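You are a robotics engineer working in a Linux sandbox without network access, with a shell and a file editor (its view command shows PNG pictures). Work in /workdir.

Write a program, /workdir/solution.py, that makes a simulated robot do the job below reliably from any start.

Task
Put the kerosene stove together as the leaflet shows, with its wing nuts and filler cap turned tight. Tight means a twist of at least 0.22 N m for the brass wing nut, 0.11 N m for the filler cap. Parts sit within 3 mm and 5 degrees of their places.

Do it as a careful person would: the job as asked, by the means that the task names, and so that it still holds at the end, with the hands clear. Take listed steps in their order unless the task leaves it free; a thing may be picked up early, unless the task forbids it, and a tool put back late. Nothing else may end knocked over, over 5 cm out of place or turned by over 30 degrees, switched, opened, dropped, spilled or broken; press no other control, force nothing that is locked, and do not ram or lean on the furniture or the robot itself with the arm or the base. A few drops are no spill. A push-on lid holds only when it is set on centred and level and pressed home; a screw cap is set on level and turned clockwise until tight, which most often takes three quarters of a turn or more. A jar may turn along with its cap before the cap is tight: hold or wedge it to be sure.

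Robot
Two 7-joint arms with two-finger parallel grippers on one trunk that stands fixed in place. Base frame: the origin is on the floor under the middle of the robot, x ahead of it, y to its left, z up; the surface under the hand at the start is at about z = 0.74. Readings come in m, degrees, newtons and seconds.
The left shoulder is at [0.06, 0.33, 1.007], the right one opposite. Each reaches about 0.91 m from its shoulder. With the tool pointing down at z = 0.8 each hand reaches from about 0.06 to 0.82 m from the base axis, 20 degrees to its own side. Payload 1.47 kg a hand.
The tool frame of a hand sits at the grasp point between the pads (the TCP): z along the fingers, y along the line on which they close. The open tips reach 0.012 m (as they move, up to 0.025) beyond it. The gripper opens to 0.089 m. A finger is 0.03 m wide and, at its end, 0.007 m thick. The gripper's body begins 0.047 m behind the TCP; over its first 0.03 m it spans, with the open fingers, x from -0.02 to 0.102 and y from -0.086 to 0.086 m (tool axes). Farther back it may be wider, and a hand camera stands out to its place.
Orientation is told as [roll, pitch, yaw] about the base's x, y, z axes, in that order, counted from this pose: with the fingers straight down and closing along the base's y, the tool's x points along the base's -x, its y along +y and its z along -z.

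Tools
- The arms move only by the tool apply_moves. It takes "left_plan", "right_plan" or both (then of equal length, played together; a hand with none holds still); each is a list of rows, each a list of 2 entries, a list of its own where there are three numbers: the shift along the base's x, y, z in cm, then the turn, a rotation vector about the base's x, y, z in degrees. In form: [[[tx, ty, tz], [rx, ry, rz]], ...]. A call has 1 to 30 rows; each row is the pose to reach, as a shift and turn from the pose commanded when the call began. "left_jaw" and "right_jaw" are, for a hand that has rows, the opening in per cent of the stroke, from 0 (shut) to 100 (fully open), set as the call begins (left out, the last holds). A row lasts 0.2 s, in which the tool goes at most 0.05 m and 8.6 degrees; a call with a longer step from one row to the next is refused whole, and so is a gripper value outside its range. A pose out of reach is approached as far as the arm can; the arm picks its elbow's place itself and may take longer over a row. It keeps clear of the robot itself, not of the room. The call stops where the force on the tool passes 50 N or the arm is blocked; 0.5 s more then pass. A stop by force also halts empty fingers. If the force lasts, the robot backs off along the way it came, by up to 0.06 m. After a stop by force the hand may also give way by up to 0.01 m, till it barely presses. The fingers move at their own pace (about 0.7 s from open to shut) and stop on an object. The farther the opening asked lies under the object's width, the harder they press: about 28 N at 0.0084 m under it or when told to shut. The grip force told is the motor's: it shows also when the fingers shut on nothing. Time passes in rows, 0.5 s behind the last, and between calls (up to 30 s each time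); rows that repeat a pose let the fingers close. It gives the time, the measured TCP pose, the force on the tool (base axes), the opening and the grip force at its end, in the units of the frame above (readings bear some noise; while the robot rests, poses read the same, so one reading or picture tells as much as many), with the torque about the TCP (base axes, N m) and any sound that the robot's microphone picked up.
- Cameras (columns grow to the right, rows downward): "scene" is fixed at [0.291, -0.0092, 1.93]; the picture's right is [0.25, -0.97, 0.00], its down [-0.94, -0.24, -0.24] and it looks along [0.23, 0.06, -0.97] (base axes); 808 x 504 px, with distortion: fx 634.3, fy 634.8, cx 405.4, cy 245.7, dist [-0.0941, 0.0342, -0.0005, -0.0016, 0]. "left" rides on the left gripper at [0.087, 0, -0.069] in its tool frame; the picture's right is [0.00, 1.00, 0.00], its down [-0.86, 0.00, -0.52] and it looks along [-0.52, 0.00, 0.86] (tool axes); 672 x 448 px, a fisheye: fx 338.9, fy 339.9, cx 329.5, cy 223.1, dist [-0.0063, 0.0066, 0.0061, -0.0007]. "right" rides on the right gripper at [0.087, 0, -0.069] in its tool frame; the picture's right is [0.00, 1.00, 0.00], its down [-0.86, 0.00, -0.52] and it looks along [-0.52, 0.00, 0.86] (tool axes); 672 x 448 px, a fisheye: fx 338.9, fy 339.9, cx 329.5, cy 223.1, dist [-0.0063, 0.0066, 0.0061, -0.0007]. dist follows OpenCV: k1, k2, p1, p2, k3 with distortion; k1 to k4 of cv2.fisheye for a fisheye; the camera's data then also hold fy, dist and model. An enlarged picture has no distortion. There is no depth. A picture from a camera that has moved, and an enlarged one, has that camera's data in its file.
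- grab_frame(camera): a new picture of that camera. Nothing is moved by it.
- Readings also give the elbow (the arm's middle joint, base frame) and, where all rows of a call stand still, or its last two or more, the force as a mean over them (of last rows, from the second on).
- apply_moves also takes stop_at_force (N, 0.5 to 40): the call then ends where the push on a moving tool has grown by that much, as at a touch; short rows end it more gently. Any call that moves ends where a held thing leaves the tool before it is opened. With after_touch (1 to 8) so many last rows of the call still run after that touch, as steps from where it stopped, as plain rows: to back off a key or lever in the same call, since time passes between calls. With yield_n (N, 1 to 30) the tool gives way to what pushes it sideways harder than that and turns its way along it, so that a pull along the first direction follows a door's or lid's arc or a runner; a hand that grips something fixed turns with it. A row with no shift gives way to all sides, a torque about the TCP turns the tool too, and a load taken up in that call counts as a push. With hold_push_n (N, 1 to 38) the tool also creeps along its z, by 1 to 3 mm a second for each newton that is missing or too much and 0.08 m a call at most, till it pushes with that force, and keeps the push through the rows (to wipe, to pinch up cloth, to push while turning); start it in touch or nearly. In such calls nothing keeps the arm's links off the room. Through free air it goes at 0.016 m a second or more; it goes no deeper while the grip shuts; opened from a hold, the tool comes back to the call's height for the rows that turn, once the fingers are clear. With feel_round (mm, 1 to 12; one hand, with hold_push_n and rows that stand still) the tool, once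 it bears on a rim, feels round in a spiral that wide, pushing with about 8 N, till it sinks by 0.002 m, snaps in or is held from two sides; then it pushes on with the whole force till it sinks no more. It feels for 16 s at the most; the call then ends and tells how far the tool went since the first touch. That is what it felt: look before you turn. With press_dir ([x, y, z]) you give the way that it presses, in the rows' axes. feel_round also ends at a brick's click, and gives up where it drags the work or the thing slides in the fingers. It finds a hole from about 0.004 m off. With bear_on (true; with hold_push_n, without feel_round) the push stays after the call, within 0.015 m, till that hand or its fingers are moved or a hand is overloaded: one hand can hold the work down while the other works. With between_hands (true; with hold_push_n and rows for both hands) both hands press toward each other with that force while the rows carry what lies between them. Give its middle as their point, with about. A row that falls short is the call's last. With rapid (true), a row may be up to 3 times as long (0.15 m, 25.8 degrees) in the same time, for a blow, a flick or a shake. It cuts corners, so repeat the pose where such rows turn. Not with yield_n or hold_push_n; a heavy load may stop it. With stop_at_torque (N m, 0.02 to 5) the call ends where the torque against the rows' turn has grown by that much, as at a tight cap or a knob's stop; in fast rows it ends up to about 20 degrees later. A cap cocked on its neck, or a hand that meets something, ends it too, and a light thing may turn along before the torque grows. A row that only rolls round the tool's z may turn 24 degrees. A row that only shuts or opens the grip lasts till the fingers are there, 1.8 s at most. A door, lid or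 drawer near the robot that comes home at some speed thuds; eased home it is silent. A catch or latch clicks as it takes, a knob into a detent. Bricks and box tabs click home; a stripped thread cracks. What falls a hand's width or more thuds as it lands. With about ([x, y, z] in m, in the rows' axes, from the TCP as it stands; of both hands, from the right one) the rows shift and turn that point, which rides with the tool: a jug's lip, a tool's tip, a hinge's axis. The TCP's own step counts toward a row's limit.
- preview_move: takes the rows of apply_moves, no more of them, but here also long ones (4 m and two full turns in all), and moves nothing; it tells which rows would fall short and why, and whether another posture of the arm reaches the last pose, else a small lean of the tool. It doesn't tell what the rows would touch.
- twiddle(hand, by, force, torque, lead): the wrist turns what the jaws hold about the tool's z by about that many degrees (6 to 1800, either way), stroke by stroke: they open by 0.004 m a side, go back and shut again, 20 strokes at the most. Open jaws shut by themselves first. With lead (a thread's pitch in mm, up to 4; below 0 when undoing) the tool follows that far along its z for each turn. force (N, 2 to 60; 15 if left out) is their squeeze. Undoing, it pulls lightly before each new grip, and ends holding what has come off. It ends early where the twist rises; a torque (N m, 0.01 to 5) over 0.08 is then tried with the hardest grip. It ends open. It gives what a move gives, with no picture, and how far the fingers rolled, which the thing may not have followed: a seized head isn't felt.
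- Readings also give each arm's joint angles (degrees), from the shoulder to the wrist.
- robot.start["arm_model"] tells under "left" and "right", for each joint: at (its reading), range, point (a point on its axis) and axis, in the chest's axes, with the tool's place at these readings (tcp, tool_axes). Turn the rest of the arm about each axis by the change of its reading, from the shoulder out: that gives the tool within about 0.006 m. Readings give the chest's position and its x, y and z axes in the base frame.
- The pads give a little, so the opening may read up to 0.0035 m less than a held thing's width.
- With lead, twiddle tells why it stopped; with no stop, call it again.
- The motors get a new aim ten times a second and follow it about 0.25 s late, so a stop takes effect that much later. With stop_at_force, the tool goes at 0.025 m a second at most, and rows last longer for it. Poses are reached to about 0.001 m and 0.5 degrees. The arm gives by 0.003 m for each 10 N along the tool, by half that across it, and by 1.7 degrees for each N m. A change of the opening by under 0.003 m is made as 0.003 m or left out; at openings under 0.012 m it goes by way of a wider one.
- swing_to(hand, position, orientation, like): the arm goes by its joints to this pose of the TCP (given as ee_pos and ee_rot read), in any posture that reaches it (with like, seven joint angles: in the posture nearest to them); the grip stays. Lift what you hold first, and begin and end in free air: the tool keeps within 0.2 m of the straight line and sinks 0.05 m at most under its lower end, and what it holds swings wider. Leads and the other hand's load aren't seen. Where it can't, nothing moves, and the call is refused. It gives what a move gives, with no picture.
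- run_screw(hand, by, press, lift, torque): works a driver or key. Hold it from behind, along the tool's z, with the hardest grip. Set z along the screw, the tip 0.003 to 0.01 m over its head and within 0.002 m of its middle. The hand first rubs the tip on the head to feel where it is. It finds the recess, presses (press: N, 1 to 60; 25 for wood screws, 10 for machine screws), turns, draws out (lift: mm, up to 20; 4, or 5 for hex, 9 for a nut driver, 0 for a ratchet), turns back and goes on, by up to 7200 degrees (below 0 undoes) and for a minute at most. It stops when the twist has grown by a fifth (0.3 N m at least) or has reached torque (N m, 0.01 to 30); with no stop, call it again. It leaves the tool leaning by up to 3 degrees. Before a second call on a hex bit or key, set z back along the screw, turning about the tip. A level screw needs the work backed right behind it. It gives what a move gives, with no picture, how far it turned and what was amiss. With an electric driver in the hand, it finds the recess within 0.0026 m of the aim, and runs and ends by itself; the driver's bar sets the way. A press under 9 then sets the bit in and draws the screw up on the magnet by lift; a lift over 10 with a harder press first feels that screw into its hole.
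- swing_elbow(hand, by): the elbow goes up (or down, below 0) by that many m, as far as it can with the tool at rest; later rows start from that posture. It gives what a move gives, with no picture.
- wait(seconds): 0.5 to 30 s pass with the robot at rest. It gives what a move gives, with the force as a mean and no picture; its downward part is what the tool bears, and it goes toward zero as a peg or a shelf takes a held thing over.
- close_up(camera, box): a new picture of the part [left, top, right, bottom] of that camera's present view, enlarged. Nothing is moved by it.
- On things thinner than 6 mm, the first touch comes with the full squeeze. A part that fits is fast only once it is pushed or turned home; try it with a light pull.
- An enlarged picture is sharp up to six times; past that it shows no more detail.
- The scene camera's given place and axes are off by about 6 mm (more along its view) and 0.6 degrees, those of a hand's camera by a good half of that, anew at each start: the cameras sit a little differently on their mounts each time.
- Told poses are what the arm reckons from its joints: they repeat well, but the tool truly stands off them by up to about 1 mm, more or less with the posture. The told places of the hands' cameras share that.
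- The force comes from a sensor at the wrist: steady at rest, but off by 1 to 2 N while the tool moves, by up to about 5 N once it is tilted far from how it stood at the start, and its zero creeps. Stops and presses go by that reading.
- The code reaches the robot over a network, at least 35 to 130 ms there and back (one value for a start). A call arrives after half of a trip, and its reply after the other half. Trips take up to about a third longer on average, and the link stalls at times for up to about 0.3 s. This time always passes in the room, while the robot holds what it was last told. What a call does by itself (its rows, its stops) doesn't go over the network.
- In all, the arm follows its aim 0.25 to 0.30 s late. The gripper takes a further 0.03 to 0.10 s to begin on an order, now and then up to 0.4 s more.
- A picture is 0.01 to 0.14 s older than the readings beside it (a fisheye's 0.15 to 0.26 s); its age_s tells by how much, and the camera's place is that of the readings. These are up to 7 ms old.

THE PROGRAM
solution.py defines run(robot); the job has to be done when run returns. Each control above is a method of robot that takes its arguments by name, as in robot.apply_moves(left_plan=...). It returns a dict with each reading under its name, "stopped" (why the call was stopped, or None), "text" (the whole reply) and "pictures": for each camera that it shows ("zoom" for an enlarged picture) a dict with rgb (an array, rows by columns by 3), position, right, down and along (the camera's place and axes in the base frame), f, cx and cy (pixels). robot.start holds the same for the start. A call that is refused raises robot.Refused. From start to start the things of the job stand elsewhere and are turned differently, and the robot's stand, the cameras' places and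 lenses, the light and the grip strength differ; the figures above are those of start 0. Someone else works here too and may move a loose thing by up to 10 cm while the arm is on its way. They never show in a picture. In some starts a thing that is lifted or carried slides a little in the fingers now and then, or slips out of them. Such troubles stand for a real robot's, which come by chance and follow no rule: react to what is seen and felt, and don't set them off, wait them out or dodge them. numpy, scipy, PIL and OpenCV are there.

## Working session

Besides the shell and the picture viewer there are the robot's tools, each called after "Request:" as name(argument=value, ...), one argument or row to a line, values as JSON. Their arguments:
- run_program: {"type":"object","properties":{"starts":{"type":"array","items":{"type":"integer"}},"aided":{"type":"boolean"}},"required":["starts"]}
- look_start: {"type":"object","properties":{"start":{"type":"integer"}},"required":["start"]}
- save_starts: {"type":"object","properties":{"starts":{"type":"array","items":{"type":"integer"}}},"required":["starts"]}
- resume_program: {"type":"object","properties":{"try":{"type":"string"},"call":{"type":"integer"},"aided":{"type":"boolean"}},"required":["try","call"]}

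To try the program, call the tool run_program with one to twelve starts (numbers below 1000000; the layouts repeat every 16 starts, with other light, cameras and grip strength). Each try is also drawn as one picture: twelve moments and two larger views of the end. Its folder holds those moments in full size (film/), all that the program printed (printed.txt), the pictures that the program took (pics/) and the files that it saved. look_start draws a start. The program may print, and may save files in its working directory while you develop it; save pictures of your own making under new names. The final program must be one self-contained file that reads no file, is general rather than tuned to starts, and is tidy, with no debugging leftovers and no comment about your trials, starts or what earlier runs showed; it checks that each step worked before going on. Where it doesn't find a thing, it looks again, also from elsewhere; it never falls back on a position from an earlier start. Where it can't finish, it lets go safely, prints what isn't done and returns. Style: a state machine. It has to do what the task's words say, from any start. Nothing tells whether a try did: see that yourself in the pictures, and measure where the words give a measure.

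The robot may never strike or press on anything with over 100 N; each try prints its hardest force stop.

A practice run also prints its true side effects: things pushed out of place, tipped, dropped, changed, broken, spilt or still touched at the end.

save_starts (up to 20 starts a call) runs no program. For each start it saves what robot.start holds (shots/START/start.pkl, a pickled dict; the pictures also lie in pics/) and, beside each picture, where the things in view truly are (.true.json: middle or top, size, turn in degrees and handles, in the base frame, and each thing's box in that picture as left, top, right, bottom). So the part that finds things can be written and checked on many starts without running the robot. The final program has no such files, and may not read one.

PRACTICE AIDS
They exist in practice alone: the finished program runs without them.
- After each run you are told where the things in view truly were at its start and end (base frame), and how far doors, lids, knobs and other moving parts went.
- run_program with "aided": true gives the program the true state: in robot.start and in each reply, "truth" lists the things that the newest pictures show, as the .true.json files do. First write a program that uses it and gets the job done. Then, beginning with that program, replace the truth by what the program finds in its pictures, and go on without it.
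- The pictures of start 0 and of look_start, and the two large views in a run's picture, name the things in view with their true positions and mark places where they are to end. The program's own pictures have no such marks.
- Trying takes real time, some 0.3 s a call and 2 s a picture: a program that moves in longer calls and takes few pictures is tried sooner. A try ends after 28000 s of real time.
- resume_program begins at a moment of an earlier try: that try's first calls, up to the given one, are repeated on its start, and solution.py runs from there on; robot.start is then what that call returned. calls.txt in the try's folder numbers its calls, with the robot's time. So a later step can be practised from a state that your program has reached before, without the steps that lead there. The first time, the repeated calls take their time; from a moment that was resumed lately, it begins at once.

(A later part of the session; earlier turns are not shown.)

```bash
cd /workdir; cat src/e_bench.py
```

```text
# ------------------------------------------------------------------------------------ the table and paths

ROOMY = 0.03
HEADROOM = TABLE + 0.265


def hull(points):
    return cv2.convexHull(points[:, :2].astype(np.float32))[:, 0]


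def footprint(*things):
    return hull(np.vstack([thing.skin for thing in things]))


def outside(outline, point):
    """How far the point lies outside the outline; inside it is below zero."""
    return -cv2.pointPolygonTest(outline, (float(point[0]), float(point[1])), True)


def gap(one, other):
    return min(outside(outline, point) for outline, points in ((one, other), (other, one)) for point in points)


class Bench:
    """What stands where, and the ways round it.

    The parts' common outline lies on the table, and neither the leaflet nor a wall stands within it.
    """

    def __init__(self, arms):
        self.arms = arms
        self.things = []
        self.holders = {}
        self.stake_out(np.float32([(0.1, -0.3), (0.7, -0.3), (0.7, 0.4), (0.1, 0.4)]))

    def stake_out(self, outline):
        """Notes the outline, and how far back and to the sides the hands may go."""
        xs, ys = np.linspace(outline, np.roll(outline, 1, 0), 30).reshape(-1, 2).T
        self.outline, self.across = outline, span(ys.min(), ys.max(), 0.02)
        self.back = np.where(np.abs(ys - self.across[:, None]) < 0.15, xs, 0).max(1) + 0.09
        self.sides = min(ys.min() - 0.22, -0.6), max(ys.max() + 0.22, 0.6)

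    def all(self, kind):
        return [thing for thing in self.things if thing.kind == kind]

    @property
    def tank(self):
        return self.all("tank")[0]

    def others(self, *left_out):
        return [thing for thing in self.things if thing not in left_out]

    def contents(self, holder):
        return [part for part in self.holders if self.holders[part] is holder]

    def put(self, thing, pose):
        """Notes a thing's pose; what sits in or on it goes along."""
        for part in self.contents(thing):
            part.pose = pose @ inverse(thing.pose) @ part.pose
        thing.pose = pose

    def loose(self, kind):
        return [thing for thing in self.all(kind) if self.holders.get(thing) is not self.tank]

    def forget(self, thing):
        for part in (*self.contents(thing), thing):
            self.things.remove(part)
            self.holders.pop(part, None)

    def clearance(self, poses, opening, obstacles, load=None):
        """How near the hand and its load come to anything at each pose; only the fingertips may near the table."""
        skin = hand_shape(opening).skin
        body = np.flatnonzero(skin[:, 2] < -0.015)
        if load:
            shape = load.thing.shape
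            skin = np.vstack([skin, carry(load.pose, shape.skin[::max(1, len(shape.skin) // 600)])])
        points = carry(poses, skin)
        x, y, z = np.moveaxis(points, -1, 0).copy()
        nearest = np.maximum(np.interp(y, self.across, self.back) - x, z - HEADROOM).clip(max=ROOMY)
        nearest = np.minimum(nearest, np.minimum(y - self.sides[0], self.sides[1] - y)) - (z < TABLE - 2 * MM)
        for thing in obstacles:
            low, high = thing.extent(ROOMY)
            near = (z < high[2]) & (y > low[1]) & (y < high[1]) & (x > low[0]) & (x < high[0])
            if near.any():
                nearest[near] = np.minimum(nearest[near], thing.distance(points[near], ROOMY))
        nearest[:, body] = np.minimum(nearest[:, body] - 2.5 * MM * (nearest[:, body] < ROOMY), z[:, body] - TABLE - 8 * MM)
        return nearest.min(-1)

    def obstacles(self, arm):
        return self.others(arm.load and arm.load.thing) + [other.hand() for other in self.arms if other is not arm]

    @staticmethod
    def route(arm, ends, clearance):
        """The rows of a way from one end to the other, up, across and down, or None if none is free."""
        slack, tightest = clearance(ends), min(0, arm.room(ends).min() - 1)

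        def ways():
            low, high = np.sort(ends[:, 2, 3])
            if length(ends[1, :2, 3] - ends[0, :2, 3]) < 0.05:
                yield ends
            for height, room in itertools.product([*np.arange(high, 1.24, 0.035), *span(high, low, 0.05)[1:]], (2, 15)):
                climbs = [[arm.within_reach(shifted(end, z=share * max(0, height - end[2, 3])), share * room)
                           for share in (0.25, 0.5, 0.75, 1)] for end in ends]
                across = arm.swept(np.array([climb[-1] for climb in climbs]), 0.15, 40)[:-1]
                yield np.array([ends[0], *climbs[0], *(arm.within_reach(pose, room) for pose in across),
                                *climbs[1][::-1], ends[1]])

        for way in ways():
            poses = arm.swept(way, 0.015, 6)
            allowed = [room + 0.2 * (length(shifts[:, :2]) + 2 * MM * length(turns))
                       for room, (shifts, turns) in zip(slack, (step_between(poses, end) for end in ends))]
            needed = np.minimum(np.min(allowed, 0), ROOMY) - 3 * MM
            if arm.room(poses).min() >= tightest and all(
                    (clearance(poses[part::4]) >= needed[part::4]).all() for part in range(min(4, len(poses)))):
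                pace = arm.load.grip.pace if arm.load else 1
                return arm.swept(way, 0.04 * pace, 8 * pace)
        return None

    def move(self, arm, goal, opening=None):
        """Takes the hand, and what it holds, to the goal, if need be by way of its rest pose."""
        widest, obstacles = max(arm.opening, opening or 0), self.obstacles(arm)
        for stops in ([arm.aim, goal], [arm.aim, arm.rest_pose, goal]):
            legs = [self.route(arm, np.array(ends), lambda poses: self.clearance(poses, widest, obstacles, arm.load))
                    for ends in zip(stops, stops[1:])]
            if all(leg is not None for leg in legs):
                stopped = arm.follow(np.vstack([*legs, goal[None]]), opening)
                if stopped:
                    raise Trouble(f"the {arm.side} hand was stopped on its way ({stopped})")
                return
        raise NoWay(f"the {arm.side} hand has no free way")

    def park(self, arm):
        if not arm.is_at(arm.rest_pose):
            self.move(arm, arm.rest_pose)

    def travel(self, arm, goal, opening=None):
        """Moves one hand, with the other one out of the way.

        Rows may twist the shoulder where the upper arm passes upright, so from rest it leans over by a swing.
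        """
        for other in self.arms:
            if other is not arm:
                self.park(other)
        if not arm.reaches_as_it_is(shifted(goal, z=0.1)) if arm.load else arm.twisted or arm.is_at(arm.rest_pose):
            self.park(arm)
            arm.swing(arm.round_shoulder(0, 0.53 if arm.joints(goal)[0][1] > 0 else 0.31, REST_HEIGHT))
        self.move(arm, goal, opening)

    def viewpoints(self, arm, point, distances):
        """Free poses from which the hand's camera faces the point, with the camera's lean from upright for each."""
        grid = np.array(list(itertools.product(range(0, 360, 20), (-15, 0, 15, 30, 45), (-25, 0, 25), distances)))
        poses = tool_pose((0, 0, 0), grid[:, 2], grid[:, 1], grid[:, 0])
        cameras = poses @ CAMERA
        poses[:, :3, 3] = point - grid[:, 3:] * cameras[:, :3, 2] - cameras[:, :3, 3]
        poses = poses[(arm.room(poses) > 8) & (poses[:, 2, 3] > TABLE + 0.14)]
        if len(poses):
            poses = poses[self.clearance(poses, arm.opening, self.obstacles(arm)) >= ROOMY]
        return poses, tilt(poses @ CAMERA)
```

```bash
cd /workdir; cat src/f_planner.py
```

```text
# ---------------------------------------------------------------------------------------------- planning

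POST_REACH = 0.66
LONGEST_DRAW = 0.06
STEEPEST = 62


def drawn(start, goal):
    """The poses of a thing that is drawn along the table.

    A plate that is to be propped goes with its edge raised, and ends just over its prop.
    """
    knots = [goal] if lean(goal) < 4 else [propped(pose, bearing(goal[2]), slant - lean(pose))
                                           for pose, slant in ((start, 11), (goal, 11), (goal, lean(goal) + 0.6))]
    return np.vstack([straight(*leg, 5 * MM, 1.5) for leg in itertools.pairwise([start, *knots])])


@dataclass
class Errand:
    """A part's way to its seat or to another place on the table."""
    thing: Thing
    arm: Arm
    grip: Grip
    goal: np.ndarray
    seat: Seat
    effort: float


class Planner:
    """Chooses what to move next, with which hand and by which grip."""

    def __init__(self, bench):
        self.bench, self.arms = bench, bench.arms
        self.failures = []
        self.rack_home = None

    def effort(self, arm, poses, opening, lift, obstacles, steepest=STEEPEST):
        """What speaks against each pose of the hand and the way straight up from it: infinite where it can't be."""
        leans = tilt(poses)
        room = np.minimum(arm.room(poses), arm.room(shifted(poses, z=lift))) * (leans < steepest)
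        efforts = np.where(room > 0, np.maximum(0, 25 - room) / 10 + np.maximum(0, leans - 35) / 4, np.inf)
        gaps = np.where(room > 0, ROOMY, 0)
        for height in (0, 0.025, 0.05, 0.08, 0.11, 0.14, 0.17, 0.2):
            free = gaps > MM
            if free.any():
                gaps[free] = np.minimum(gaps[free], self.bench.clearance(shifted(poses[free], z=height), opening, obstacles))
        return efforts + np.where(gaps > MM, np.maximum(0, 8 * MM - gaps) / (4 * MM), np.inf)

    def effort_in_sight(self, arm, poses, opening, lift, obstacles):
        """The effort, and more where the camera of the lifted hand can't see its fingertips or their place below."""
        lifted = shifted(poses, z=lift)
        tips = carry(np.array([poses, lifted]), np.array([(0, -6, 15), (0, 6, 15)]) * MM)
        eyes = np.broadcast_to((lifted @ CAMERA)[:, None, :3, 3], tips.shape)
        blind = hidden(tips.reshape(-1, 3), eyes.reshape(-1, 3), obstacles).reshape(tips.shape[:3]).mean((0, 2))
        return self.effort(arm, poses, opening, lift, obstacles) + 2.5 * blind

    def doubt(self, thing, arm, holds):
        """What speaks against each hold because the hand has failed on the thing before, the more so with one like it."""
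        return sum(0.3 + 1.5 * (length(step_between(failed.grip.pose, holds)[1]) < 25)
                   for failed in self.failures if failed.thing is thing and failed.arm is arm)

    def errand(self, thing, goals=(), seat=ON_THE_TABLE, obstacles=None, grips=None):
        """The easiest way to pick a thing up and to put it at one of the goals, if there are any; or None."""
        grips, turns = (grips, [0]) if grips else (lie_of(thing).grips, lie_of(thing).turns)
        if obstacles is None:
            obstacles = self.bench.others(thing, *self.bench.contents(thing))
        best = Errand(thing, None, None, None, seat, np.inf)
        for grip, arm in itertools.product(grips, self.arms):
            holds = frame(yaw=np.array(turns)) @ grip.pose
            if best.effort <= grip.cost or (len(goals) and tilt(goals[0] @ holds).min() > STEEPEST):
                continue
            efforts = (grip.cost + self.doubt(thing, arm, holds)
                       + self.effort_in_sight(arm, thing.pose @ holds, grip.opening, grip.lift, obstacles))
            known, options = {}, []
            for index in np.argsort(efforts):
                if efforts[index] >= min([best.effort] + [option.effort + 0.5 for option in options]):
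                    break
                there = [0.0]
                if len(goals):
                    poses = shifted(goals @ holds[index], z=seat.rest)
                    keys = [tuple(np.round(pose, 4).flat) for pose in poses]
                    if any(key not in known for key in keys):
                        lift = seat.hover * MM - seat.rest
                        known.update(zip(keys, self.effort_in_sight(arm, poses, grip.release, lift, obstacles)))
                    there = [known[key] for key in keys]
                goal = goals[np.argmin(there)] if len(goals) else None
                options.append(Errand(thing, arm, grip.turned(turns[index]), goal, seat, efforts[index] + min(there)))
            options = sorted((option for option in options if option.effort < best.effort), key=lambda option: option.effort)
            best = next((option for option in options[:2] if not len(goals) or self.has_paths(option, obstacles)), best)
        return best if best.arm else None

    def has_paths(self, errand, obstacles):
        arm, grip = errand.arm, errand.grip
        load = Load(errand.thing, inverse(grip.pose), grip)
        obstacles = obstacles + [other.hand(other.rest_pose, STROKE) for other in self.arms if other is not arm]
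        above = shifted(errand.thing.pose @ grip.pose, z=grip.lift)
        there = shifted(errand.goal @ grip.pose, z=errand.seat.hover * MM)
        legs = [(arm.rest_pose, above, grip.opening, None)]
        if not grip.draws:
            legs.append((above, there, grip.width, load))
        return all(self.bench.route(arm, np.array(ends), lambda poses: self.bench.clearance(poses, opening, obstacles, held))
                   is not None for *ends, opening, held in legs)

    def onward(self, thing, seat, obstacles=None):
        """The errand that takes a thing to the seat or, if it has fallen over, sets it on its foot; or None."""
        lie = lie_of(thing)
        obstacles = self.bench.others(thing) if obstacles is None else obstacles
        if lie.righted:
            goals = thing.spot @ frame((0, 0, 2 * MM), yaw=np.arange(0, 360, 30)) @ resting(thing.kind, lie.righted)
            roomy = all(other.distance(carry(goals[::3], thing.shape.skin)).min() > 4 * MM for other in obstacles)
            return self.errand(thing, goals, obstacles=obstacles) if roomy else None
        if lie.drop:
            seat = replace(seat, drop=lie.drop, inside=lie.drop + 3.5)
        return self.errand(thing, self.bench.tank.pose @ seat.pose(np.array(seat.yaws)), seat, obstacles)

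    def next_errand(self, seat):
        """The errand that fills the seat, or one that has to come before it."""
        parts = sorted(self.bench.loose(seat.kind), key=lambda part: part.standing)
        first = seat.kind == "plate" and (self.clear_under_plate(seat) or self.prop(parts[0], seat))
        if first:
            return first
        errands = filter(None, (self.onward(part, seat) for part in parts))
        errand = next(errands, None) if seat.kind == "wick" else min(errands, key=lambda e: e.effort, default=None)
        for part in parts:
            errand = errand or (self.errand(part) and self.relay(part, seat)) or self.uncover(part)
        if not errand:
            raise Trouble(f"no hand can bring the {seat.kind} to its place")
        return errand

    def spots(self, thing, kept_free=()):
        """Free places for the thing on the table, the best first: with room round them, and off the tank."""
        outlines = [footprint(other) for other in self.bench.others(thing, *self.bench.holders)]
        radius, here, rated = length(thing.at(laid_down(thing)).skin[:, :2]).max(), thing.spot[:3, 3], []
        for spot in itertools.product(span(0.2, 0.8, 0.0125), span(-0.55, 0.65, 0.0125), [TABLE]):
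            overhang = radius + outside(self.bench.outline, spot)
            if overhang < 0.4 * radius and length(spot - here) > 0.015:
                room = min([outside(outline, spot) for outline in outlines]
                           + [outside(outline, spot) - 0.025 for outline in kept_free]) - radius
                farthest = max(length(arm.shoulder[:2] - spot[:2]) for arm in self.arms)
                if room > 8 * MM:
                    room = min(room, length(spot - self.bench.tank.position) - 0.17 - radius, 0.06)
                    rated.append((0.15 * farthest + 2 * max(0, overhang) - room, spot))
        chosen = []
        for _, spot in sorted(rated):
            if all(length(other - spot) > 0.045 for other in chosen):
                chosen.append(np.array(spot))
        return chosen[:24]

    def relay(self, thing, seat=None, kept_free=(), helps=bool):
        """An errand that puts the thing where it helps, and is easy to pick up again and to take to the seat; or None."""
        obstacles = self.bench.others(thing)
        for spot in self.spots(thing, kept_free):
            goals = frame(spot, yaw=np.arange(0, 360, 30)) @ laid_down(thing)
            if not helps(thing.at(goals[0])) or not self.errand(thing, goals):
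                continue
            moved = [thing.at(goal) for goal in (goals[:1] if thing.standing and not thing.shape.period else goals)]
            later = [self.onward(there, seat, obstacles) if seat else self.errand(there, obstacles=obstacles)
                     for there in moved]
            efforts = np.resize([errand.effort if errand else np.inf for errand in later], len(goals))
            for tolerance in (0.5, 2, 5):
                usable = goals[efforts < efforts.min() + tolerance]
                errand = len(usable) and self.errand(thing, usable)
                if errand:
                    return errand
        return None

    def clear_away(self, blockers, outline):
        """An errand toward having the blockers out of the outline, or None."""
        if not all(lie_of(blocker).grips for blocker in blockers):
            return None
        first = next(filter(self.errand, blockers), None)
        return self.relay(first, kept_free=[outline]) if first else self.uncover(blockers[0])

    def fetch_tank_near(self):
        """An errand toward having all three posts within reach of an upright hand, or None.

        The tank is drawn by its foremost stub, and may swing round behind it.
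        """
        tank = self.bench.tank
        middle = tank.position[:2]
        posts, stubs = (np.array(list(spots)) @ tank.pose[:2, :2].T * MM for spots in (POSTS, HANDLES))

        def farthest(shift):
            return np.min([length(middle + posts + shift - arm.shoulder[:2]) for arm in self.arms], 0).max()

        if farthest(0) < POST_REACH + (12 if self.bench.contents(tank) else 4) * MM:
            return None
        outlines = {thing: footprint(thing) for thing in self.bench.others(tank, *self.bench.holders)}
        base, options = footprint(tank), []
        for shift in np.array(list(itertools.product(span(-0.2, 0.04, 0.01), span(-0.16, 0.16, 0.01)))):
            if POST_REACH - 0.03 < farthest(shift) < POST_REACH and outside(self.bench.outline, middle + shift) < -0.035:
                lead = int(np.argmax(stubs @ shift))
                swing = (unit(stubs[lead]) - unit(shift)) * min(0.4 * length(shift), 0.06)
                end = hull(np.vstack([base + shift, base + shift + swing]))
                swept = hull(np.vstack([base, end]))
                blockers = [thing for thing, outline in outlines.items()
                            if gap(swept, outline) < 6 * MM or gap(end, outline) < min(0.03, gap(base, outline))]
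                cost = length(shift) + length(swing) + sum(0.02 + 3 * thing.shape.reach for thing in blockers)
                options.append((cost, shift, lead, swept, blockers))
        for _, shift, lead, swept, blockers in sorted(options, key=lambda option: option[0])[:12]:
            if not blockers:
                goal = shifted(tank.pose, *shift / math.ceil(length(shift) / LONGEST_DRAW))
                grips = [replace(grip, cost=grip.cost + 3 - 3 * abs(dot((tank.pose @ grip.pose)[:2, 1], unit(shift))))
                         for grip in handle_grips(list(HANDLES)[lead])]
                errand = self.errand(tank, goal[None], obstacles=self.bench.others(tank), grips=grips)
            else:
                errand = self.clear_away(blockers, swept)
            if errand:
                return errand
        return None

    def clear_under_plate(self, seat):
        """An errand that moves a nut or the pan ring from where the seated plate would bar the way to it, or None."""
        plate = Thing("plate", SHAPES["plate"], self.bench.tank.pose @ seat.pose())
        for part in self.bench.loose("nut") + self.bench.loose("pan ring"):
            now = self.errand(part)
            then = self.errand(part, obstacles=[plate, *self.bench.others(part, *self.bench.all("plate"))])
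            if now and (not then or then.effort > now.effort + 1):
                errand = self.relay(part)
                if errand:
                    return errand
        return None

    def in_the_way(self, thing, goal):
        """What the thing would meet when drawn to the goal; it may come to lie on the rack."""
        skins = carry(drawn(thing.pose, goal)[::-3], thing.shape.skin)
        margins = {other: -4 * MM if other.kind == "rack" else other.distance(thing.skin, 7 * MM).min() - MM
                   for other in self.bench.others(thing, *self.bench.holders)}
        return [other for other, margin in margins.items() if other.distance(skins, 0.01).min() < margin]

    def prop(self, plate, seat):
        """An errand toward having the plate's edge up on the rack, so that a finger gets under it; or None.

        Lying flat, the plate is held by the very fingertips alone, which is only tried once this way has failed.
        """
        if not lie_of(plate).on_table or sum(errand.thing is plate for errand in self.failures) % 5 >= 3:
            return None
        options = []
        for rack, heading in itertools.product(self.bench.all("rack"), range(0, 360, 6)):
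            beyond = np.r_[polar(0.22, heading), 0] * (1, 0.6, 0)
            rest = np.clip(beyond, *rack.shape.bounds)
            spot, far = carry(rack.pose, rest + np.outer((0.099, 0.19), unit(beyond - rest)))
            edge = bearing(spot - far) - bearing(plate.pose[:3, 0])
            goal = propped(shifted(plate.pose, *(spot - plate.position)[:2]), edge, 7.7)
            if outside(self.bench.outline, far) < 0:
                options.append((self.in_the_way(plate, goal), length(spot - plate.position), edge, goal))
        for blockers, _, edge, goal in sorted(options, key=lambda option: (len(option[0]), option[1])):
            movable = all(lie_of(blocker).grips for blocker in blockers)
            if movable and self.onward(plate.at(goal), seat, self.bench.others(plate, *blockers)):
                errand = (self.clear_away(blockers, footprint(plate, plate.at(goal))) if blockers
                          else self.errand(plate, goal[None], grips=[grip.turned(edge) for grip in RIM_GRIPS]))
                if errand:
                    return errand
        return None

    def uncover(self, part):
        """An errand that moves one of the neighbours away which keep the hands from a part, or None."""
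        outline, now = footprint(part), self.errand(part)
        neighbours = sorted(self.bench.others(part, self.bench.tank, *self.bench.holders),
                            key=lambda thing: gap(footprint(thing), outline))[:3]

        def easier(*obstacles):
            then = self.errand(part, obstacles=list(obstacles))
            return then and (not now or then.effort < now.effort - 1)

        for blockers in (*itertools.permutations(neighbours, 1), *itertools.permutations(neighbours, 2)):
            rest = self.bench.others(part, *blockers, *sum(map(self.bench.contents, blockers), []))
            first, helps = blockers[0], functools.partial(easier, *rest)
            if helps() and not helps(first):
                errand = self.nudge(first, part, helps) if first.kind == "rack" else self.relay(first, helps=helps)
                if errand:
                    return errand
        return None

    def nudge(self, rack, part, helps):
        """An errand that slides the rack a little from its own place, so that the part beside it can be picked up."""
        if self.rack_home is None:
            self.rack_home = rack.pose
        options = []
        for x, y, yaw in itertools.product((0, -20, 20, -35, 35), (0, -12, 12, -24, 24, -36, 36), (0, -10, 10)):
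            moved = rack.at(self.rack_home @ frame((x * MM, y * MM, 0), yaw=yaw))
            on_table = outside(self.bench.outline, moved.position) < -8 * MM
            room = min(gap(footprint(moved), footprint(part)), 0.04)
            if math.hypot(x, y) < 41 and on_table and room > gap(footprint(rack), footprint(part)) + 5 * MM:
                options.append((0.3 * MM * (math.hypot(x, y) + abs(yaw)) - room, moved))
        for _, moved in sorted(options, key=lambda option: option[0]):
            if not self.in_the_way(rack, moved.pose) and helps(moved):
                errand = self.errand(rack, moved.pose[None], grips=RACK_GRIPS)
                if errand:
                    return errand
        return None

    def set_down(self, arm):
        """An errand that puts what the hand holds on a free place of the table, or None."""
        thing, obstacles = arm.load.thing, self.bench.others(arm.load.thing)
        for spot in self.spots(thing):
            goals = frame(spot, yaw=np.array(ANY_TURN)) @ laid_down(thing)
            efforts = self.effort(arm, goals @ inverse(arm.load.pose), arm.load.grip.release, arm.load.grip.lift, obstacles)
            if efforts.min() < np.inf:
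                return Errand(thing, arm, arm.load.grip, goals[np.argmin(efforts)], ON_THE_TABLE, efforts.min())
        return None

    def turning_room(self, thing, point, thread):
        """The hand that can turn farthest with its TCP at the point, with the highest and the lowest free yaw."""
        arcs = []
        for arm in self.arms:
            yaws = bearing(point - arm.shoulder) + 180 + np.arange(-145, 146, 5)
            efforts = self.effort(arm, tool_pose(point, yaw=yaws), thread.wide * MM, 0.02, self.bench.others(thing))
            for free, run in itertools.groupby(zip(yaws, efforts), lambda entry: entry[1] < 4):
                run = np.array(list(run))
                if free:
                    arcs.append((min(np.ptp(run[:, 0]), 250) - 10 * run[:, 1].mean(), arm, run[-1, 0], run[0, 0]))
        _, arm, high, low = max(arcs, key=lambda arc: arc[0], default=(0, None, 0, 0))
        if high - low < (195 if thread.winged else 30):
            raise Trouble(f"no hand has room to turn the {thing.kind}")
        excess = max(0, high - low - 220) / 2
        return arm, high - excess, low + excess
```

```bash
cd /workdir; head -c 29000 src/g_task.py
```

```text
# ----------------------------------------------------------------------------------------------- the job

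WORKSPACE = ((0.16, -0.62), (0.92, 0.74))
STATIONS = (((20, 0.42, 20), (15, 0.62, 35), (-25, 0.62, 35), (-45, 0.44, 20), (-10, 0.40, 15)),
            ((35, 0.36, 5), (30, 0.60, 25), (-5, 0.68, 30), (-42, 0.62, 25), (-30, 0.34, 5)))
PARTS = {"tank": 1, "plate": 1, "pan ring": 1, "chimney": 1, "wide sleeve": 1, "narrow sleeve": 1, "spreader": 1,
         "rack": 1, "cap": 1, "dipstick": 1, "nut": 3, "wick": 6}
PECKS = [(0, 0)] + [polar(radius * MM, heading + side) for radius, headings in
                    ((1.7, (0, 60, 120)), (3, (30, 150, 90)), (4.5, (0,))) for heading in headings for side in (0, 180)]
PATIENCE = 8


class State(Enum):
    SURVEY = "survey"
    SEEK = "seek"
    PLAN = "plan"
    FETCH = "fetch"
    PICK = "pick"
    SLIDE = "slide"
    AIM = "aim"
    INSERT = "insert"
    RELEASE = "release"
    CHECK = "check"
    TIGHTEN = "tighten"
    RECOVER = "recover"
    FINISH = "finish"
    END = "end"


class Builder:
    """The state machine. Each state is a method that gives the next state or raises Trouble."""

    def __init__(self, robot):
        self.link = Link(robot)
        self.arms = [Arm(self.link, side) for side in ("left", "right")]
        self.bench = Bench(self.arms)
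        self.planner = Planner(self.bench)
        self.seats = list(LEAFLET)
        self.surveyed = False
        self.placed = None
        self.errand = None
        self.lost = None
        self.scans = 0
        self.setbacks = 0
        self.rounds = 0
        self.misses = 0

    def run(self, state=State.SURVEY):
        while state is not State.END:
            try:
                state = getattr(self, state.value)()
            except Trouble as trouble:
                print(f"Setback: {trouble}.")
                self.setbacks += 1
                if state in (State.FETCH, State.PICK, State.AIM, State.INSERT):
                    self.planner.failures.append(self.errand)
                state = State.RECOVER if self.setbacks < PATIENCE + 3 else State.FINISH

    # Looking

    def survey(self):
        """Looks over the table with both hands, sets their cameras right on the tank and finds the parts."""
        for arm in self.arms[::-1]:
            arm.rise(max(0.0, 1.12 - arm.aim[2, 3]))
        for arm in sorted(self.arms, key=lambda arm: -arm.outward * arm.aim[1, 3]):
            arm.swing(arm.rest_pose)
        views = self.scan()
        found = search("tank", *LOOKS["tank"], sum(views.values(), []), [], WORKSPACE)
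        if not found:
            raise Trouble("the tank isn't to be seen")
        self.bench.things = [found[0][1]]
        for arm in self.arms[::-1]:
            self.calibrate(arm, views[arm])
        self.discover(sum(views.values(), []), WORKSPACE)
        self.bench.stake_out(footprint(*self.bench.things))
        self.surveyed = True
        return State.SEEK

    def scan(self):
        """Each hand's views of the whole table, from other places than the time before."""
        views, stations = {arm: [] for arm in self.arms}, STATIONS[self.scans % len(STATIONS)]
        self.scans += 1
        for arm in self.arms:
            for heading, radius, pitch in stations:
                self.bench.travel(arm, arm.round_shoulder(heading, radius, 1.10, pitch), STROKE)
                views[arm].append(arm.look())
            if arm.white is None:
                arm.white = table_colour(views[arm])
            for view in views[arm]:
                view.white = arm.white
        return views

    def calibrate(self, arm, views):
        """Finds how the hand's camera sits on its mount from views of the tank from several sides."""
        tank = self.bench.tank
        poses, leans = self.bench.viewpoints(arm, tank.middle, np.array([0.26, 0.32]) + 0.03 * (self.setbacks % 2))
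        poses = poses[(leans < 52) & (poses[:, 2, 3] > HEADROOM)]
        close = []
        if len(poses):
            turns = Rotation.from_matrix(poses[:, :3, :3])
            spins = arm.joints(poses)[0][:, 6]
            chosen = [int(np.argmin(spins))]
            for _ in range(3):
                chosen.append(int(np.argmax(np.min([(turns * turns[index].inv()).magnitude() for index in chosen], 0))))
            for index in sorted(set(chosen), key=lambda index: spins[index]):
                self.bench.travel(arm, poses[index])
                close.append(arm.look(tank.edges))
        pose, mount, match = fit_mount(tank, close + clearest(views, tank.middle + (0, 0, 0.01), []), [], arm.mount)
        if match.share < max(SEEN, CLEAR - 0.05 - 0.1 * self.setbacks):
            raise Trouble(f"the {arm.side} camera doesn't show the tank clearly")
        tank.pose, arm.mount = pose, mount
        for view in views:
            view.pose = view.told @ mount

    def missing(self, kind):
        return PARTS[kind] - len(self.bench.all(kind))

    def discover(self, views, window):
        """Adds the missing parts that the views show within the window; in doubt a close look decides.

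        Once the work is under way, a part may also have fallen over.
        """
        for kind in filter(self.missing, PARTS):
            found = [entry for looks in LOOKS[kind] if self.surveyed or looks.slant == LIES[kind][0].slant
                     for entry in search(kind, looks, views, self.bench.things, window, self.missing(kind))]
            for score, thing in sorted(found, key=lambda entry: -entry[0])[:self.missing(kind) + 3]:
                astray = outside(self.bench.outline, thing.position) > (0.15 if self.surveyed else 0.3)
                if self.missing(kind) and not astray and (score >= SURE and not self.surveyed or self.confirm(thing)):
                    self.bench.things.append(thing)

    def confirm(self, thing):
        """Whether close looks show the thing about where it seems to be; notes how it lies there."""
        views = self.look_round(thing.middle, (0.2, 0.26, 0.34), thing.skin, 2)
        thing.pose = find_lie(thing, views, self.bench.things)[0]
        matches = [fit_on_table(thing, [view], self.bench.things)[1] for view in views]
        poorest = min((match.share for match in matches if match.shown >= 15), default=0)
        return poorest >= PLAIN and not overlaps(thing, self.bench.things)

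    def take_stock(self, rack):
        """Looks at the rack from near by, and notes the wicks in it."""
        for wick in self.bench.contents(rack):
            self.bench.forget(wick)
        views = self.look_round(rack.position, points=np.vstack([rack.edges, rack.edges + (0, 0, 0.04)]))
        rack.pose = find_near(rack, views, self.bench.others(rack))[0]
        for wick in wicks_in(rack, views, self.bench.things)[:self.missing("wick")]:
            self.bench.things.append(wick)
            self.bench.holders[wick] = rack
        self.discover(views, around(rack.position, 0.17))

    def seek(self):
        """Looks for missing parts: in the rack, round the place where one was lost, then over the whole table."""
        for rack in self.bench.all("rack") if self.missing("wick") else []:
            self.take_stock(rack)
        if self.lost and self.missing(self.lost.kind):
            place = self.lost.spot[:3, 3]
            self.discover(self.look_round(place), around(place, 0.2))
            if self.missing(self.lost.kind) and self.confirm(self.lost):
                self.bench.things.append(self.lost)
        self.lost = None
        if any(map(self.missing, PARTS)):
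            views, outline = sum(self.scan().values(), []), self.bench.outline
            self.forget_the_absent(views)
            self.discover(views, (outline.min(0) - 0.15, outline.max(0) + 0.15))
        return State.PLAN

    def forget_the_absent(self, views):
        for thing in self.bench.others(self.bench.tank, *self.bench.holders):
            others = self.bench.others(thing, *self.bench.contents(thing))
            match = fit_on_table(thing, clearest(views, thing.top, others), others)[1]
            if match.share < SEEN / 2 and match.shown >= 20:
                self.bench.forget(thing)

    def look_round(self, point, distances=(0.32, 0.4), points=None, count=3):
        """Views of a place from different sides, enlarged to the points if any are given."""
        return [arm.look(points, 0.015) for arm in itertools.islice(self.outlooks(point, distances), count)]

    def outlooks(self, point, distances):
        """Takes the nearer hand to one pose after another that shows the point from above; gives the hand at each."""
        arm = min(self.arms, key=lambda arm: length(arm.shoulder - point))
        poses, leans = self.bench.viewpoints(arm, point, distances)
        blockers = [thing for thing in self.bench.things if thing.distance(point[None])[0] > MM]
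        leans = leans + 30 * hidden(point, (poses @ CAMERA)[:, :3, 3], blockers)
        poses = poses[leans < max(35, leans.min(initial=90) + 10)]
        eyes, chosen = (poses @ CAMERA)[:, :3, 3], []
        for _ in range(min(4, len(poses))):
            apart = np.min([length(eyes - eyes[index]) for index in chosen] or [-length(eyes - point)], 0)
            chosen.append(int(np.argmax(apart)))
            try:
                self.bench.travel(arm, poses[chosen[-1]], STROKE)
            except NoWay:
                continue
            yield arm

    def locate(self, thing, view):
        """Where the view shows a thing, which may have been moved with all that is on it; or None."""
        parts = self.bench.contents(thing)
        whole, others = thing.joined(parts), self.bench.others(thing, *parts)
        pose, match = fit(whole, [view], others, reaches=COARSE)
        if match.share < SEEN and thing.kind == "tank":
            pose, match = search_stove(whole, [thing, *parts], view, others)
        if match.share >= SEEN:
            return pose
        if match.shown < 20:
            return None
        looks = min(LOOKS[thing.kind], key=lambda looks: abs(looks.slant - lean(thing.pose)))
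        for score, found in search(thing.kind, looks, [view], others, around(thing.position, 0.13)):
            if score >= SURE:
                turn = bearing(found.pose[:3, 0]) - bearing(thing.pose[:3, 0])
                return found.pose @ frame(yaw=wrap(turn, thing.shape.period or 360) - turn)
        return None

    def review(self, view, point):
        """Checks the things round the point against the view; tells whether one of them stands elsewhere."""
        moved = False
        for thing in self.bench.others(*self.bench.holders):
            if length(thing.position[:2] - point[:2]) < 0.12 + thing.shape.radius and view.inside(view.project(thing.middle)):
                pose = self.locate(thing, view)
                if pose is not None and length(thing.at(pose).middle - thing.middle) > 6 * MM:
                    print(f"The {thing.kind} stands elsewhere now.")
                    self.bench.put(thing, pose)
                    moved = True
        return moved

    def lose(self, thing):
        self.lost = thing
        self.bench.forget(thing)

    # Moving parts

    def plan(self):
        self.rounds += 1
        if not self.seats or self.setbacks >= PATIENCE or self.rounds > 5 * PATIENCE:
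            return State.FINISH
        if not self.placed and not self.bench.loose(self.seats[0].kind):
            print(f"Looking again for the {self.seats[0].kind}.")
            self.setbacks += 1
            return State.SEEK
        first = self.planner.fetch_tank_near()
        if self.placed and not first:
            return State.TIGHTEN
        self.errand = first or self.planner.next_errand(self.seats[0])
        if self.errand.seat is not ON_THE_TABLE:
            self.errand.goal = inverse(self.bench.tank.pose) @ self.errand.goal
        self.misses = 0
        return State.FETCH

    @property
    def target(self):
        """Where the errand's part is to go; a seat goes along with the tank."""
        return self.errand.goal if self.errand.seat is ON_THE_TABLE else self.bench.tank.pose @ self.errand.goal

    def fetch(self):
        """Takes the hand over the part and looks where it really is."""
        thing, arm, grip = self.errand.thing, self.errand.arm, self.errand.grip
        self.bench.travel(arm, shifted(thing.pose @ grip.pose, z=grip.lift), grip.opening)
        if self.review(arm.look(), thing.position):
            return State.PLAN
        pose, match = find_near(thing, [arm.look(thing.skin)], self.bench.others(thing))
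        if match.share < SEEN:
            self.lose(thing)
            raise Trouble(f"the {thing.kind} isn't where it was")
        shift, turn = step_between(thing.pose, pose)
        self.bench.put(thing, pose)
        return State.PICK if length(shift) < 6 * MM and length(turn) < 12 else State.PLAN

    def pick(self):
        thing, arm, grip = self.errand.thing, self.errand.arm, self.errand.grip
        goal = thing.pose @ grip.pose
        before = goal @ frame((0, 0, -grip.thrust))
        arm.line_up(shifted(before, z=grip.lift))
        arm.touch(before, shifted(goal, z=-grip.sink))
        if arm.aim[2, 3] > goal[2, 3] + 2.5 * MM:
            raise Trouble(f"the hand met something on its way down to the {thing.kind}")
        arm.set_jaws(0)
        if abs(arm.opening - grip.width) > min(LOOSE, grip.tolerance * (1 + self.setbacks)):
            raise Trouble(f"the fingers didn't close on the {thing.kind} as they should")
        held = inverse(arm.pose) @ thing.pose
        held[1, 3] = inverse(grip.pose)[1, 3]
        arm.load = Load(thing, held, grip, held)
        if grip.draws:
            return State.SLIDE
        stopped = arm.follow([shifted(arm.aim, z=grip.lift * share) for share in (0.05, 0.15, 0.3, 0.5, 0.75, 1, 1)])
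        if not arm.holding:
            arm.load = None
            self.lose(thing)
        if stopped or not arm.load:
            raise Trouble(f"the {thing.kind} didn't come up with the hand")
        self.bench.holders.pop(thing, None)
        return State.AIM

    def slide(self):
        """Draws a thing along the table, and looks how it has swung about the fingers."""
        thing, arm = self.errand.thing, self.errand.arm
        load, arm.load = arm.load, None
        stopped = arm.follow(drawn(arm.aim @ load.pose, self.target) @ inverse(load.pose), stop_at_force=25)
        self.bench.put(thing, shifted(self.target, *(arm.pose @ load.pose - self.target)[:2, 3]))
        pads = frame((arm.pose @ frame((0, 0, 11 * MM)))[:3, 3])
        arm.set_jaws(load.grip.opening)
        arm.rise(load.grip.lift)
        view, others = arm.look(), self.bench.others(thing, *self.bench.contents(thing))
        pose, match = find_near(best_place(thing, [view], others, span(-45, 45, 0.5), about=pads), [view], others)
        pose = pose if match.share >= SEEN else self.locate(thing, view)
        if pose is not None:
            self.bench.put(thing, pose)
        if stopped:
            raise Trouble(f"the {thing.kind} wouldn't slide ({stopped})")
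        return State.PLAN

    def aim(self):
        """Carries the part over its place, and looks how it sits in the fingers and where the tank stands."""
        thing, arm, seat = self.errand.thing, self.errand.arm, self.errand.seat
        clear = max(seat.hover, 236 - seat.level) if seat is not ON_THE_TABLE else seat.hover
        heights = np.linspace(clear, seat.hover, 8) * MM
        above = [shifted(self.target @ inverse(arm.load.pose), z=height) for height in heights]
        self.bench.travel(arm, next((pose for pose in above if arm.room(pose) > 2), above[-1]))
        thing.pose = arm.pose @ arm.load.pose
        if seat is not ON_THE_TABLE:
            self.look_at_stove(arm.look())
            self.bench.move(arm, shifted(self.target @ inverse(arm.load.pose), z=seat.hover * MM))
        thing.pose = arm.pose @ arm.load.pose
        mouth = thing.at(shifted(self.target, z=seat.entry * MM))
        view = arm.look(np.vstack([thing.skin, mouth.skin]))
        if not (self.look_at_load(arm, view) or seat is ON_THE_TABLE) or not arm.holding:
            raise Trouble(f"the {thing.kind} isn't to be seen in the fingers")
        if seat is not ON_THE_TABLE:
            self.look_at_guide(seat, view)
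        return State.INSERT

    def look_at_load(self, arm, view):
        """Notes how the part sits in the fingers; tells whether the view shows it there."""
        thing = arm.load.thing
        pads = arm.pose @ frame((0, 0, fingertip(arm.opening) - 6 * MM))
        pose, match = find_held(thing.at(arm.pose @ arm.load.taken), view, self.bench.others(thing), pads)
        if match.share >= SEEN:
            thing.pose, arm.load.pose = pose, inverse(arm.pose) @ pose
        return match.share >= SEEN

    def look_at_stove(self, view):
        """Notes where the tank stands; it is trouble if that is far from where it stood."""
        tank = self.bench.tank
        pose = self.locate(tank, view)
        if pose is None:
            raise Trouble("the tank isn't to be seen")
        shift, turn = step_between(tank.pose, pose)
        self.bench.put(tank, pose)
        if length(shift) > 15 * MM or length(turn) > 8:
            raise Trouble("the tank was moved")

    def look_at_guide(self, seat, view):
        """Notes more exactly where the stove stands, by that part of it which guides the next one."""
        tank, guide = self.bench.tank, self.bench.all(seat.guide)[0]
        pose, match = fit(guide, [view], self.bench.others(guide), (2 * MM, 2 * MM, 0.1 * MM, 0.03, 0.03, 0.1))
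        if match.share >= SEEN:
            self.bench.put(tank, shifted(tank.pose, *pose[:2, 3] - guide.position[:2]))

    def insert(self):
        """Lowers the part by feel; where it lands on a rim, tries again a little to the side."""
        thing, arm, seat = self.errand.thing, self.errand.arm, self.errand.seat
        home = self.target @ inverse(arm.load.pose)
        if self.planner.effort(arm, shifted(home, z=seat.rest + 5 * MM)[None], arm.opening, 0, [], 75)[0] == np.inf:
            raise Trouble(f"the {thing.kind} sits so askew that the hand can't set it right")
        end = -3 if seat.drop is None else seat.drop
        for peck in PECKS @ frame(yaw=-arm.yaw)[:2, :2]:
            arm.line_up(shifted(home, *peck, (seat.entry + 6) * MM))
            touched = (arm.touch(shifted(home, *peck, max(end + 1, seat.entry - 6) * MM), step=2 * MM)
                       or arm.touch(shifted(home, *peck, end * MM)))
            if not arm.holding:
                raise Trouble(f"the {thing.kind} slipped out of the fingers")
            if not touched or arm.pose[2, 3] - home[2, 3] < seat.inside * MM:
                return State.RELEASE
            arm.go(shifted(arm.aim, z=home[2, 3] + (seat.entry + 6) * MM - arm.aim[2, 3]), step=0.015)
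        raise Trouble(f"the {thing.kind} doesn't go into its place")

    def release(self):
        thing, arm, seat = self.errand.thing, self.errand.arm, self.errand.seat
        arm.set_jaws(arm.load.grip.release)
        arm.load = None
        thing.pose = shifted(self.target, z=seat.thread.slack * MM if seat.thread else 0)
        arm.rise(min(0.06, seat.hover * MM - seat.rest))
        if seat is not ON_THE_TABLE:
            self.bench.holders[thing] = self.bench.tank
            return State.CHECK
        if abs(lean(thing.pose) - lie_of(thing).slant) < 3:
            return State.PLAN
        self.lose(thing)
        return State.SEEK

    def check(self):
        """Looks whether the part sits in its place, from other sides too if the first view leaves a doubt."""
        thing, arm, seat = self.errand.thing, self.errand.arm, self.errand.seat
        view = arm.look(thing.skin)
        self.look_at_guide(seat, view)
        seated = self.shows_seated(view, thing, seat)
        for arm in [] if seated else self.outlooks(thing.top, (0.22, 0.28, 0.34)):
            self.look_at_stove(arm.look())
            seated = self.shows_seated(arm.look(thing.skin), thing, seat)
            if seated:
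                break
        if not seated:
            self.lose(thing)
            raise Trouble(f"the {thing.kind} doesn't sit in its place")
        if seat.thread:
            self.placed = thing
        else:
            self.tick_off()
        return State.PLAN

    def shows_seated(self, view, thing, seat):
        spread = (0.7 * MM, 0.7 * MM, 3 * MM, 1.5, 1.5, 5)
        pose, match = fit(thing, [view], self.bench.others(thing), spread, reaches=COARSE)
        shift = thing.at(pose).middle - thing.middle
        return (match.share >= PLAIN and match.count >= 12 and length(shift[:2]) < 3 * MM
                and abs(shift[2]) < (8 if seat.thread else 3) * MM)

    def tick_off(self):
        print(f"Done: {self.seats.pop(0).kind}.")
        self.placed, self.setbacks, self.rounds = None, 0, 0

    # Screwing

    def tighten(self):
        """Screws the cap or a nut down stroke by stroke until the wrist feels that it is tight."""
        thing, seat = self.placed, self.seats[0]
        thread, home = seat.thread, TABLE + seat.level * MM
        tips = thread.tips * MM + fingertip(8 * MM if thread.winged else 2 * thing.shape.radius)

        def tool(yaw, rise=0.0):
            return tool_pose(thing.position + (0, 0, tips + rise), yaw=yaw)

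        def first_yaw():
            return high - (high - bearing(thing.pose[:3, 0])) % 180 if thread.winged else high

        arm, high, low = self.planner.turning_room(thing, tool(0, 2 * MM)[:3, 3], thread)
        sightings = []
        for yaw in (max(low, high - 180), high):
            self.bench.travel(arm, tool(yaw, 0.025), thread.wide * MM)
            sightings.append(self.look_at_screw(arm, thing, seat))
        thing.pose = frame((*np.mean(sightings, 0)[:2, 3], thing.position[2]), yaw=bearing(sightings[-1][:3, 0]))
        clearing = 2.5 * MM if thread.winged else 0
        self.bench.move(arm, tool(first_yaw(), 0.025))
        if arm.touch(tool(first_yaw(), clearing)):
            raise Trouble(f"the hand met something on its way down to the {thing.kind}")
        left, highest = 360 * (thing.position[2] - home) / (thread.pitch * MM), home + (thread.slack + 2) * MM
        zero = arm.reading("wrist_torque")[2]
        for stroke in itertools.count():
            start = first_yaw()
            arm.set_jaws(thread.shut * MM)
            if thread.winged and (stroke % 4 == 0 or left < 360):
                arm.touch(tool(start, -6 * MM))
                highest = np.clip(arm.pose[2, 3] - tips + 0.7 * MM, home - MM, highest)
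                thing.pose = shifted(thing.pose, z=highest - thing.position[2])
            tight, angle = self.screw_in(arm, tool(start, 0 if thread.winged else -0.5 * MM), min(start - low, 190),
                                         left - 360, zero, thread.torque)
            arm.set_jaws(thread.wide * MM)
            sunk = min(thread.pitch * MM * angle / 360, max(0.0, thing.position[2] - home))
            thing.pose = frame(thing.position - (0, 0, sunk), yaw=start - angle + 9)
            left -= max(angle, 30)
            if tight or left < -1080:
                break
            if arm.roll(tool(start - angle, clearing), start - angle - first_yaw(), 22):
                raise Trouble(f"the hand was stopped while turning back over the {thing.kind}")
        arm.rise(0.04)
        if not tight:
            raise Trouble(f"the {thing.kind} turns without getting tight")
        if thing.position[2] > home + 3 * MM:
            raise Trouble(f"the {thing.kind} jams before it is down")
        self.tick_off()
        return State.PLAN

    def look_at_screw(self, arm, thing, seat):
        """Where one view shows the cap or nut; the camera's errors cancel in two views from opposite sides."""
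        if self.setbacks:
            self.look_at_stove(arm.look())
        view = arm.look(thing.skin, 0.02)
        self.look_at_guide(seat, view)
        poses = thing.pose @ frame(yaw=np.arange(0, thing.shape.period or 1, 15))
        spread = (1.5 * MM, 1.5 * MM, (0.5 + 2 * bool(self.setbacks)) * MM, 0.5, 0.5, 10)
        pose, match = best_fit(thing, poses, [view], self.bench.others(thing), spread)
        return pose if match.share >= SEEN else thing.pose

    @staticmethod
    def screw_in(arm, start, limit, free, zero, torque):
        """Turns clockwise up to the limit: fast through the free angle, then slowly, and in steps once the twist grows.

        Gives whether the twist got to the torque or stayed near it for long, and the angle turned.
        """
        angle, wary, firm = 0.0, 0, 0
        while angle < limit - 1:
            if wary:
                step, pace, options = 1.6, 2, {}
            elif angle < free - 10:
                step, pace, options = min(limit, free) - angle, 22, {"stop_at_torque": 0.15}
            else:
                step, pace, options = min(limit - angle, 26), 2, {"stop_at_torque": 0.12}
            stopped = arm.roll(start @ frame(yaw=angle), step, pace, **options)
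            if length(arm.reading("ft_force")) > 25:
                raise Trouble("the hand is blocked while turning")
            angle += max(1, wrap(tool_angles(start)[2] - angle - step / 2 - arm.yaw) + step / 2) if stopped else step
            felt = arm.reading("wrist_torque")[2] - zero
            firm += felt > 0.7 * torque
            if felt >= torque or firm > 16:
                return True, angle
            wary = 6 if felt > 0.08 or (stopped and options) else max(0, wary - 1)
        return False, angle

    # Getting out of trouble

    def recover(self):
        """Takes the hands away from the work, and tries the errand again or puts the part down."""
        for arm in self.arms:
            if arm.load and not arm.holding:
                arm.load.thing.pose = arm.pose @ arm.load.pose
                self.lose(arm.load.thing)
                arm.load = None
            if not arm.load and not arm.is_at(arm.rest_pose):
                arm.set_jaws(min(STROKE, arm.opening + 10 * MM))
            if arm.aim[2, 3] < HEADROOM + 0.1:
                arm.rise(0.06)
        if not self.surveyed:
            return State.SURVEY
        arm = next((arm for arm in self.arms if arm.load), None)
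        if not arm:
            return State.SEEK if self.lost else State.PLAN
        self.misses += 1
        if self.setbacks >= PATIENCE or (self.misses >= 2 and arm.load.thing.kind != "wick"):
            self.errand = self.planner.set_down(arm) or self.errand
        return State.AIM

    def finish(self):
        """Puts down whatever is still held, takes the hands clear and tells what isn't done."""
        for step in (self.take_aside, self.let_go, self.bench.park):
            for arm in self.arms:
                try:
                    step(arm)
                except Trouble as trouble:
                    print(f"Setback: {trouble}.")
        left = ", ".join(seat.kind for seat in self.seats)
        print(f"Not done: {left}." if left else "The stove is put together.")
        return State.END

    def take_aside(self, arm):
        errand = arm.load and self.planner.set_down(arm)
        if errand:
            self.bench.travel(arm, shifted(errand.goal @ inverse(arm.load.pose), z=errand.grip.lift))

    @staticmethod
    def let_go(arm):
        load, arm.load = arm.load, None
        if load:
            arm.touch(shifted(arm.aim, z=TABLE - arm.aim[2, 3]))
            arm.set_jaws(load.grip.release)
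            arm.rise(load.grip.lift)


def run(robot):
    Builder(robot).run()
```

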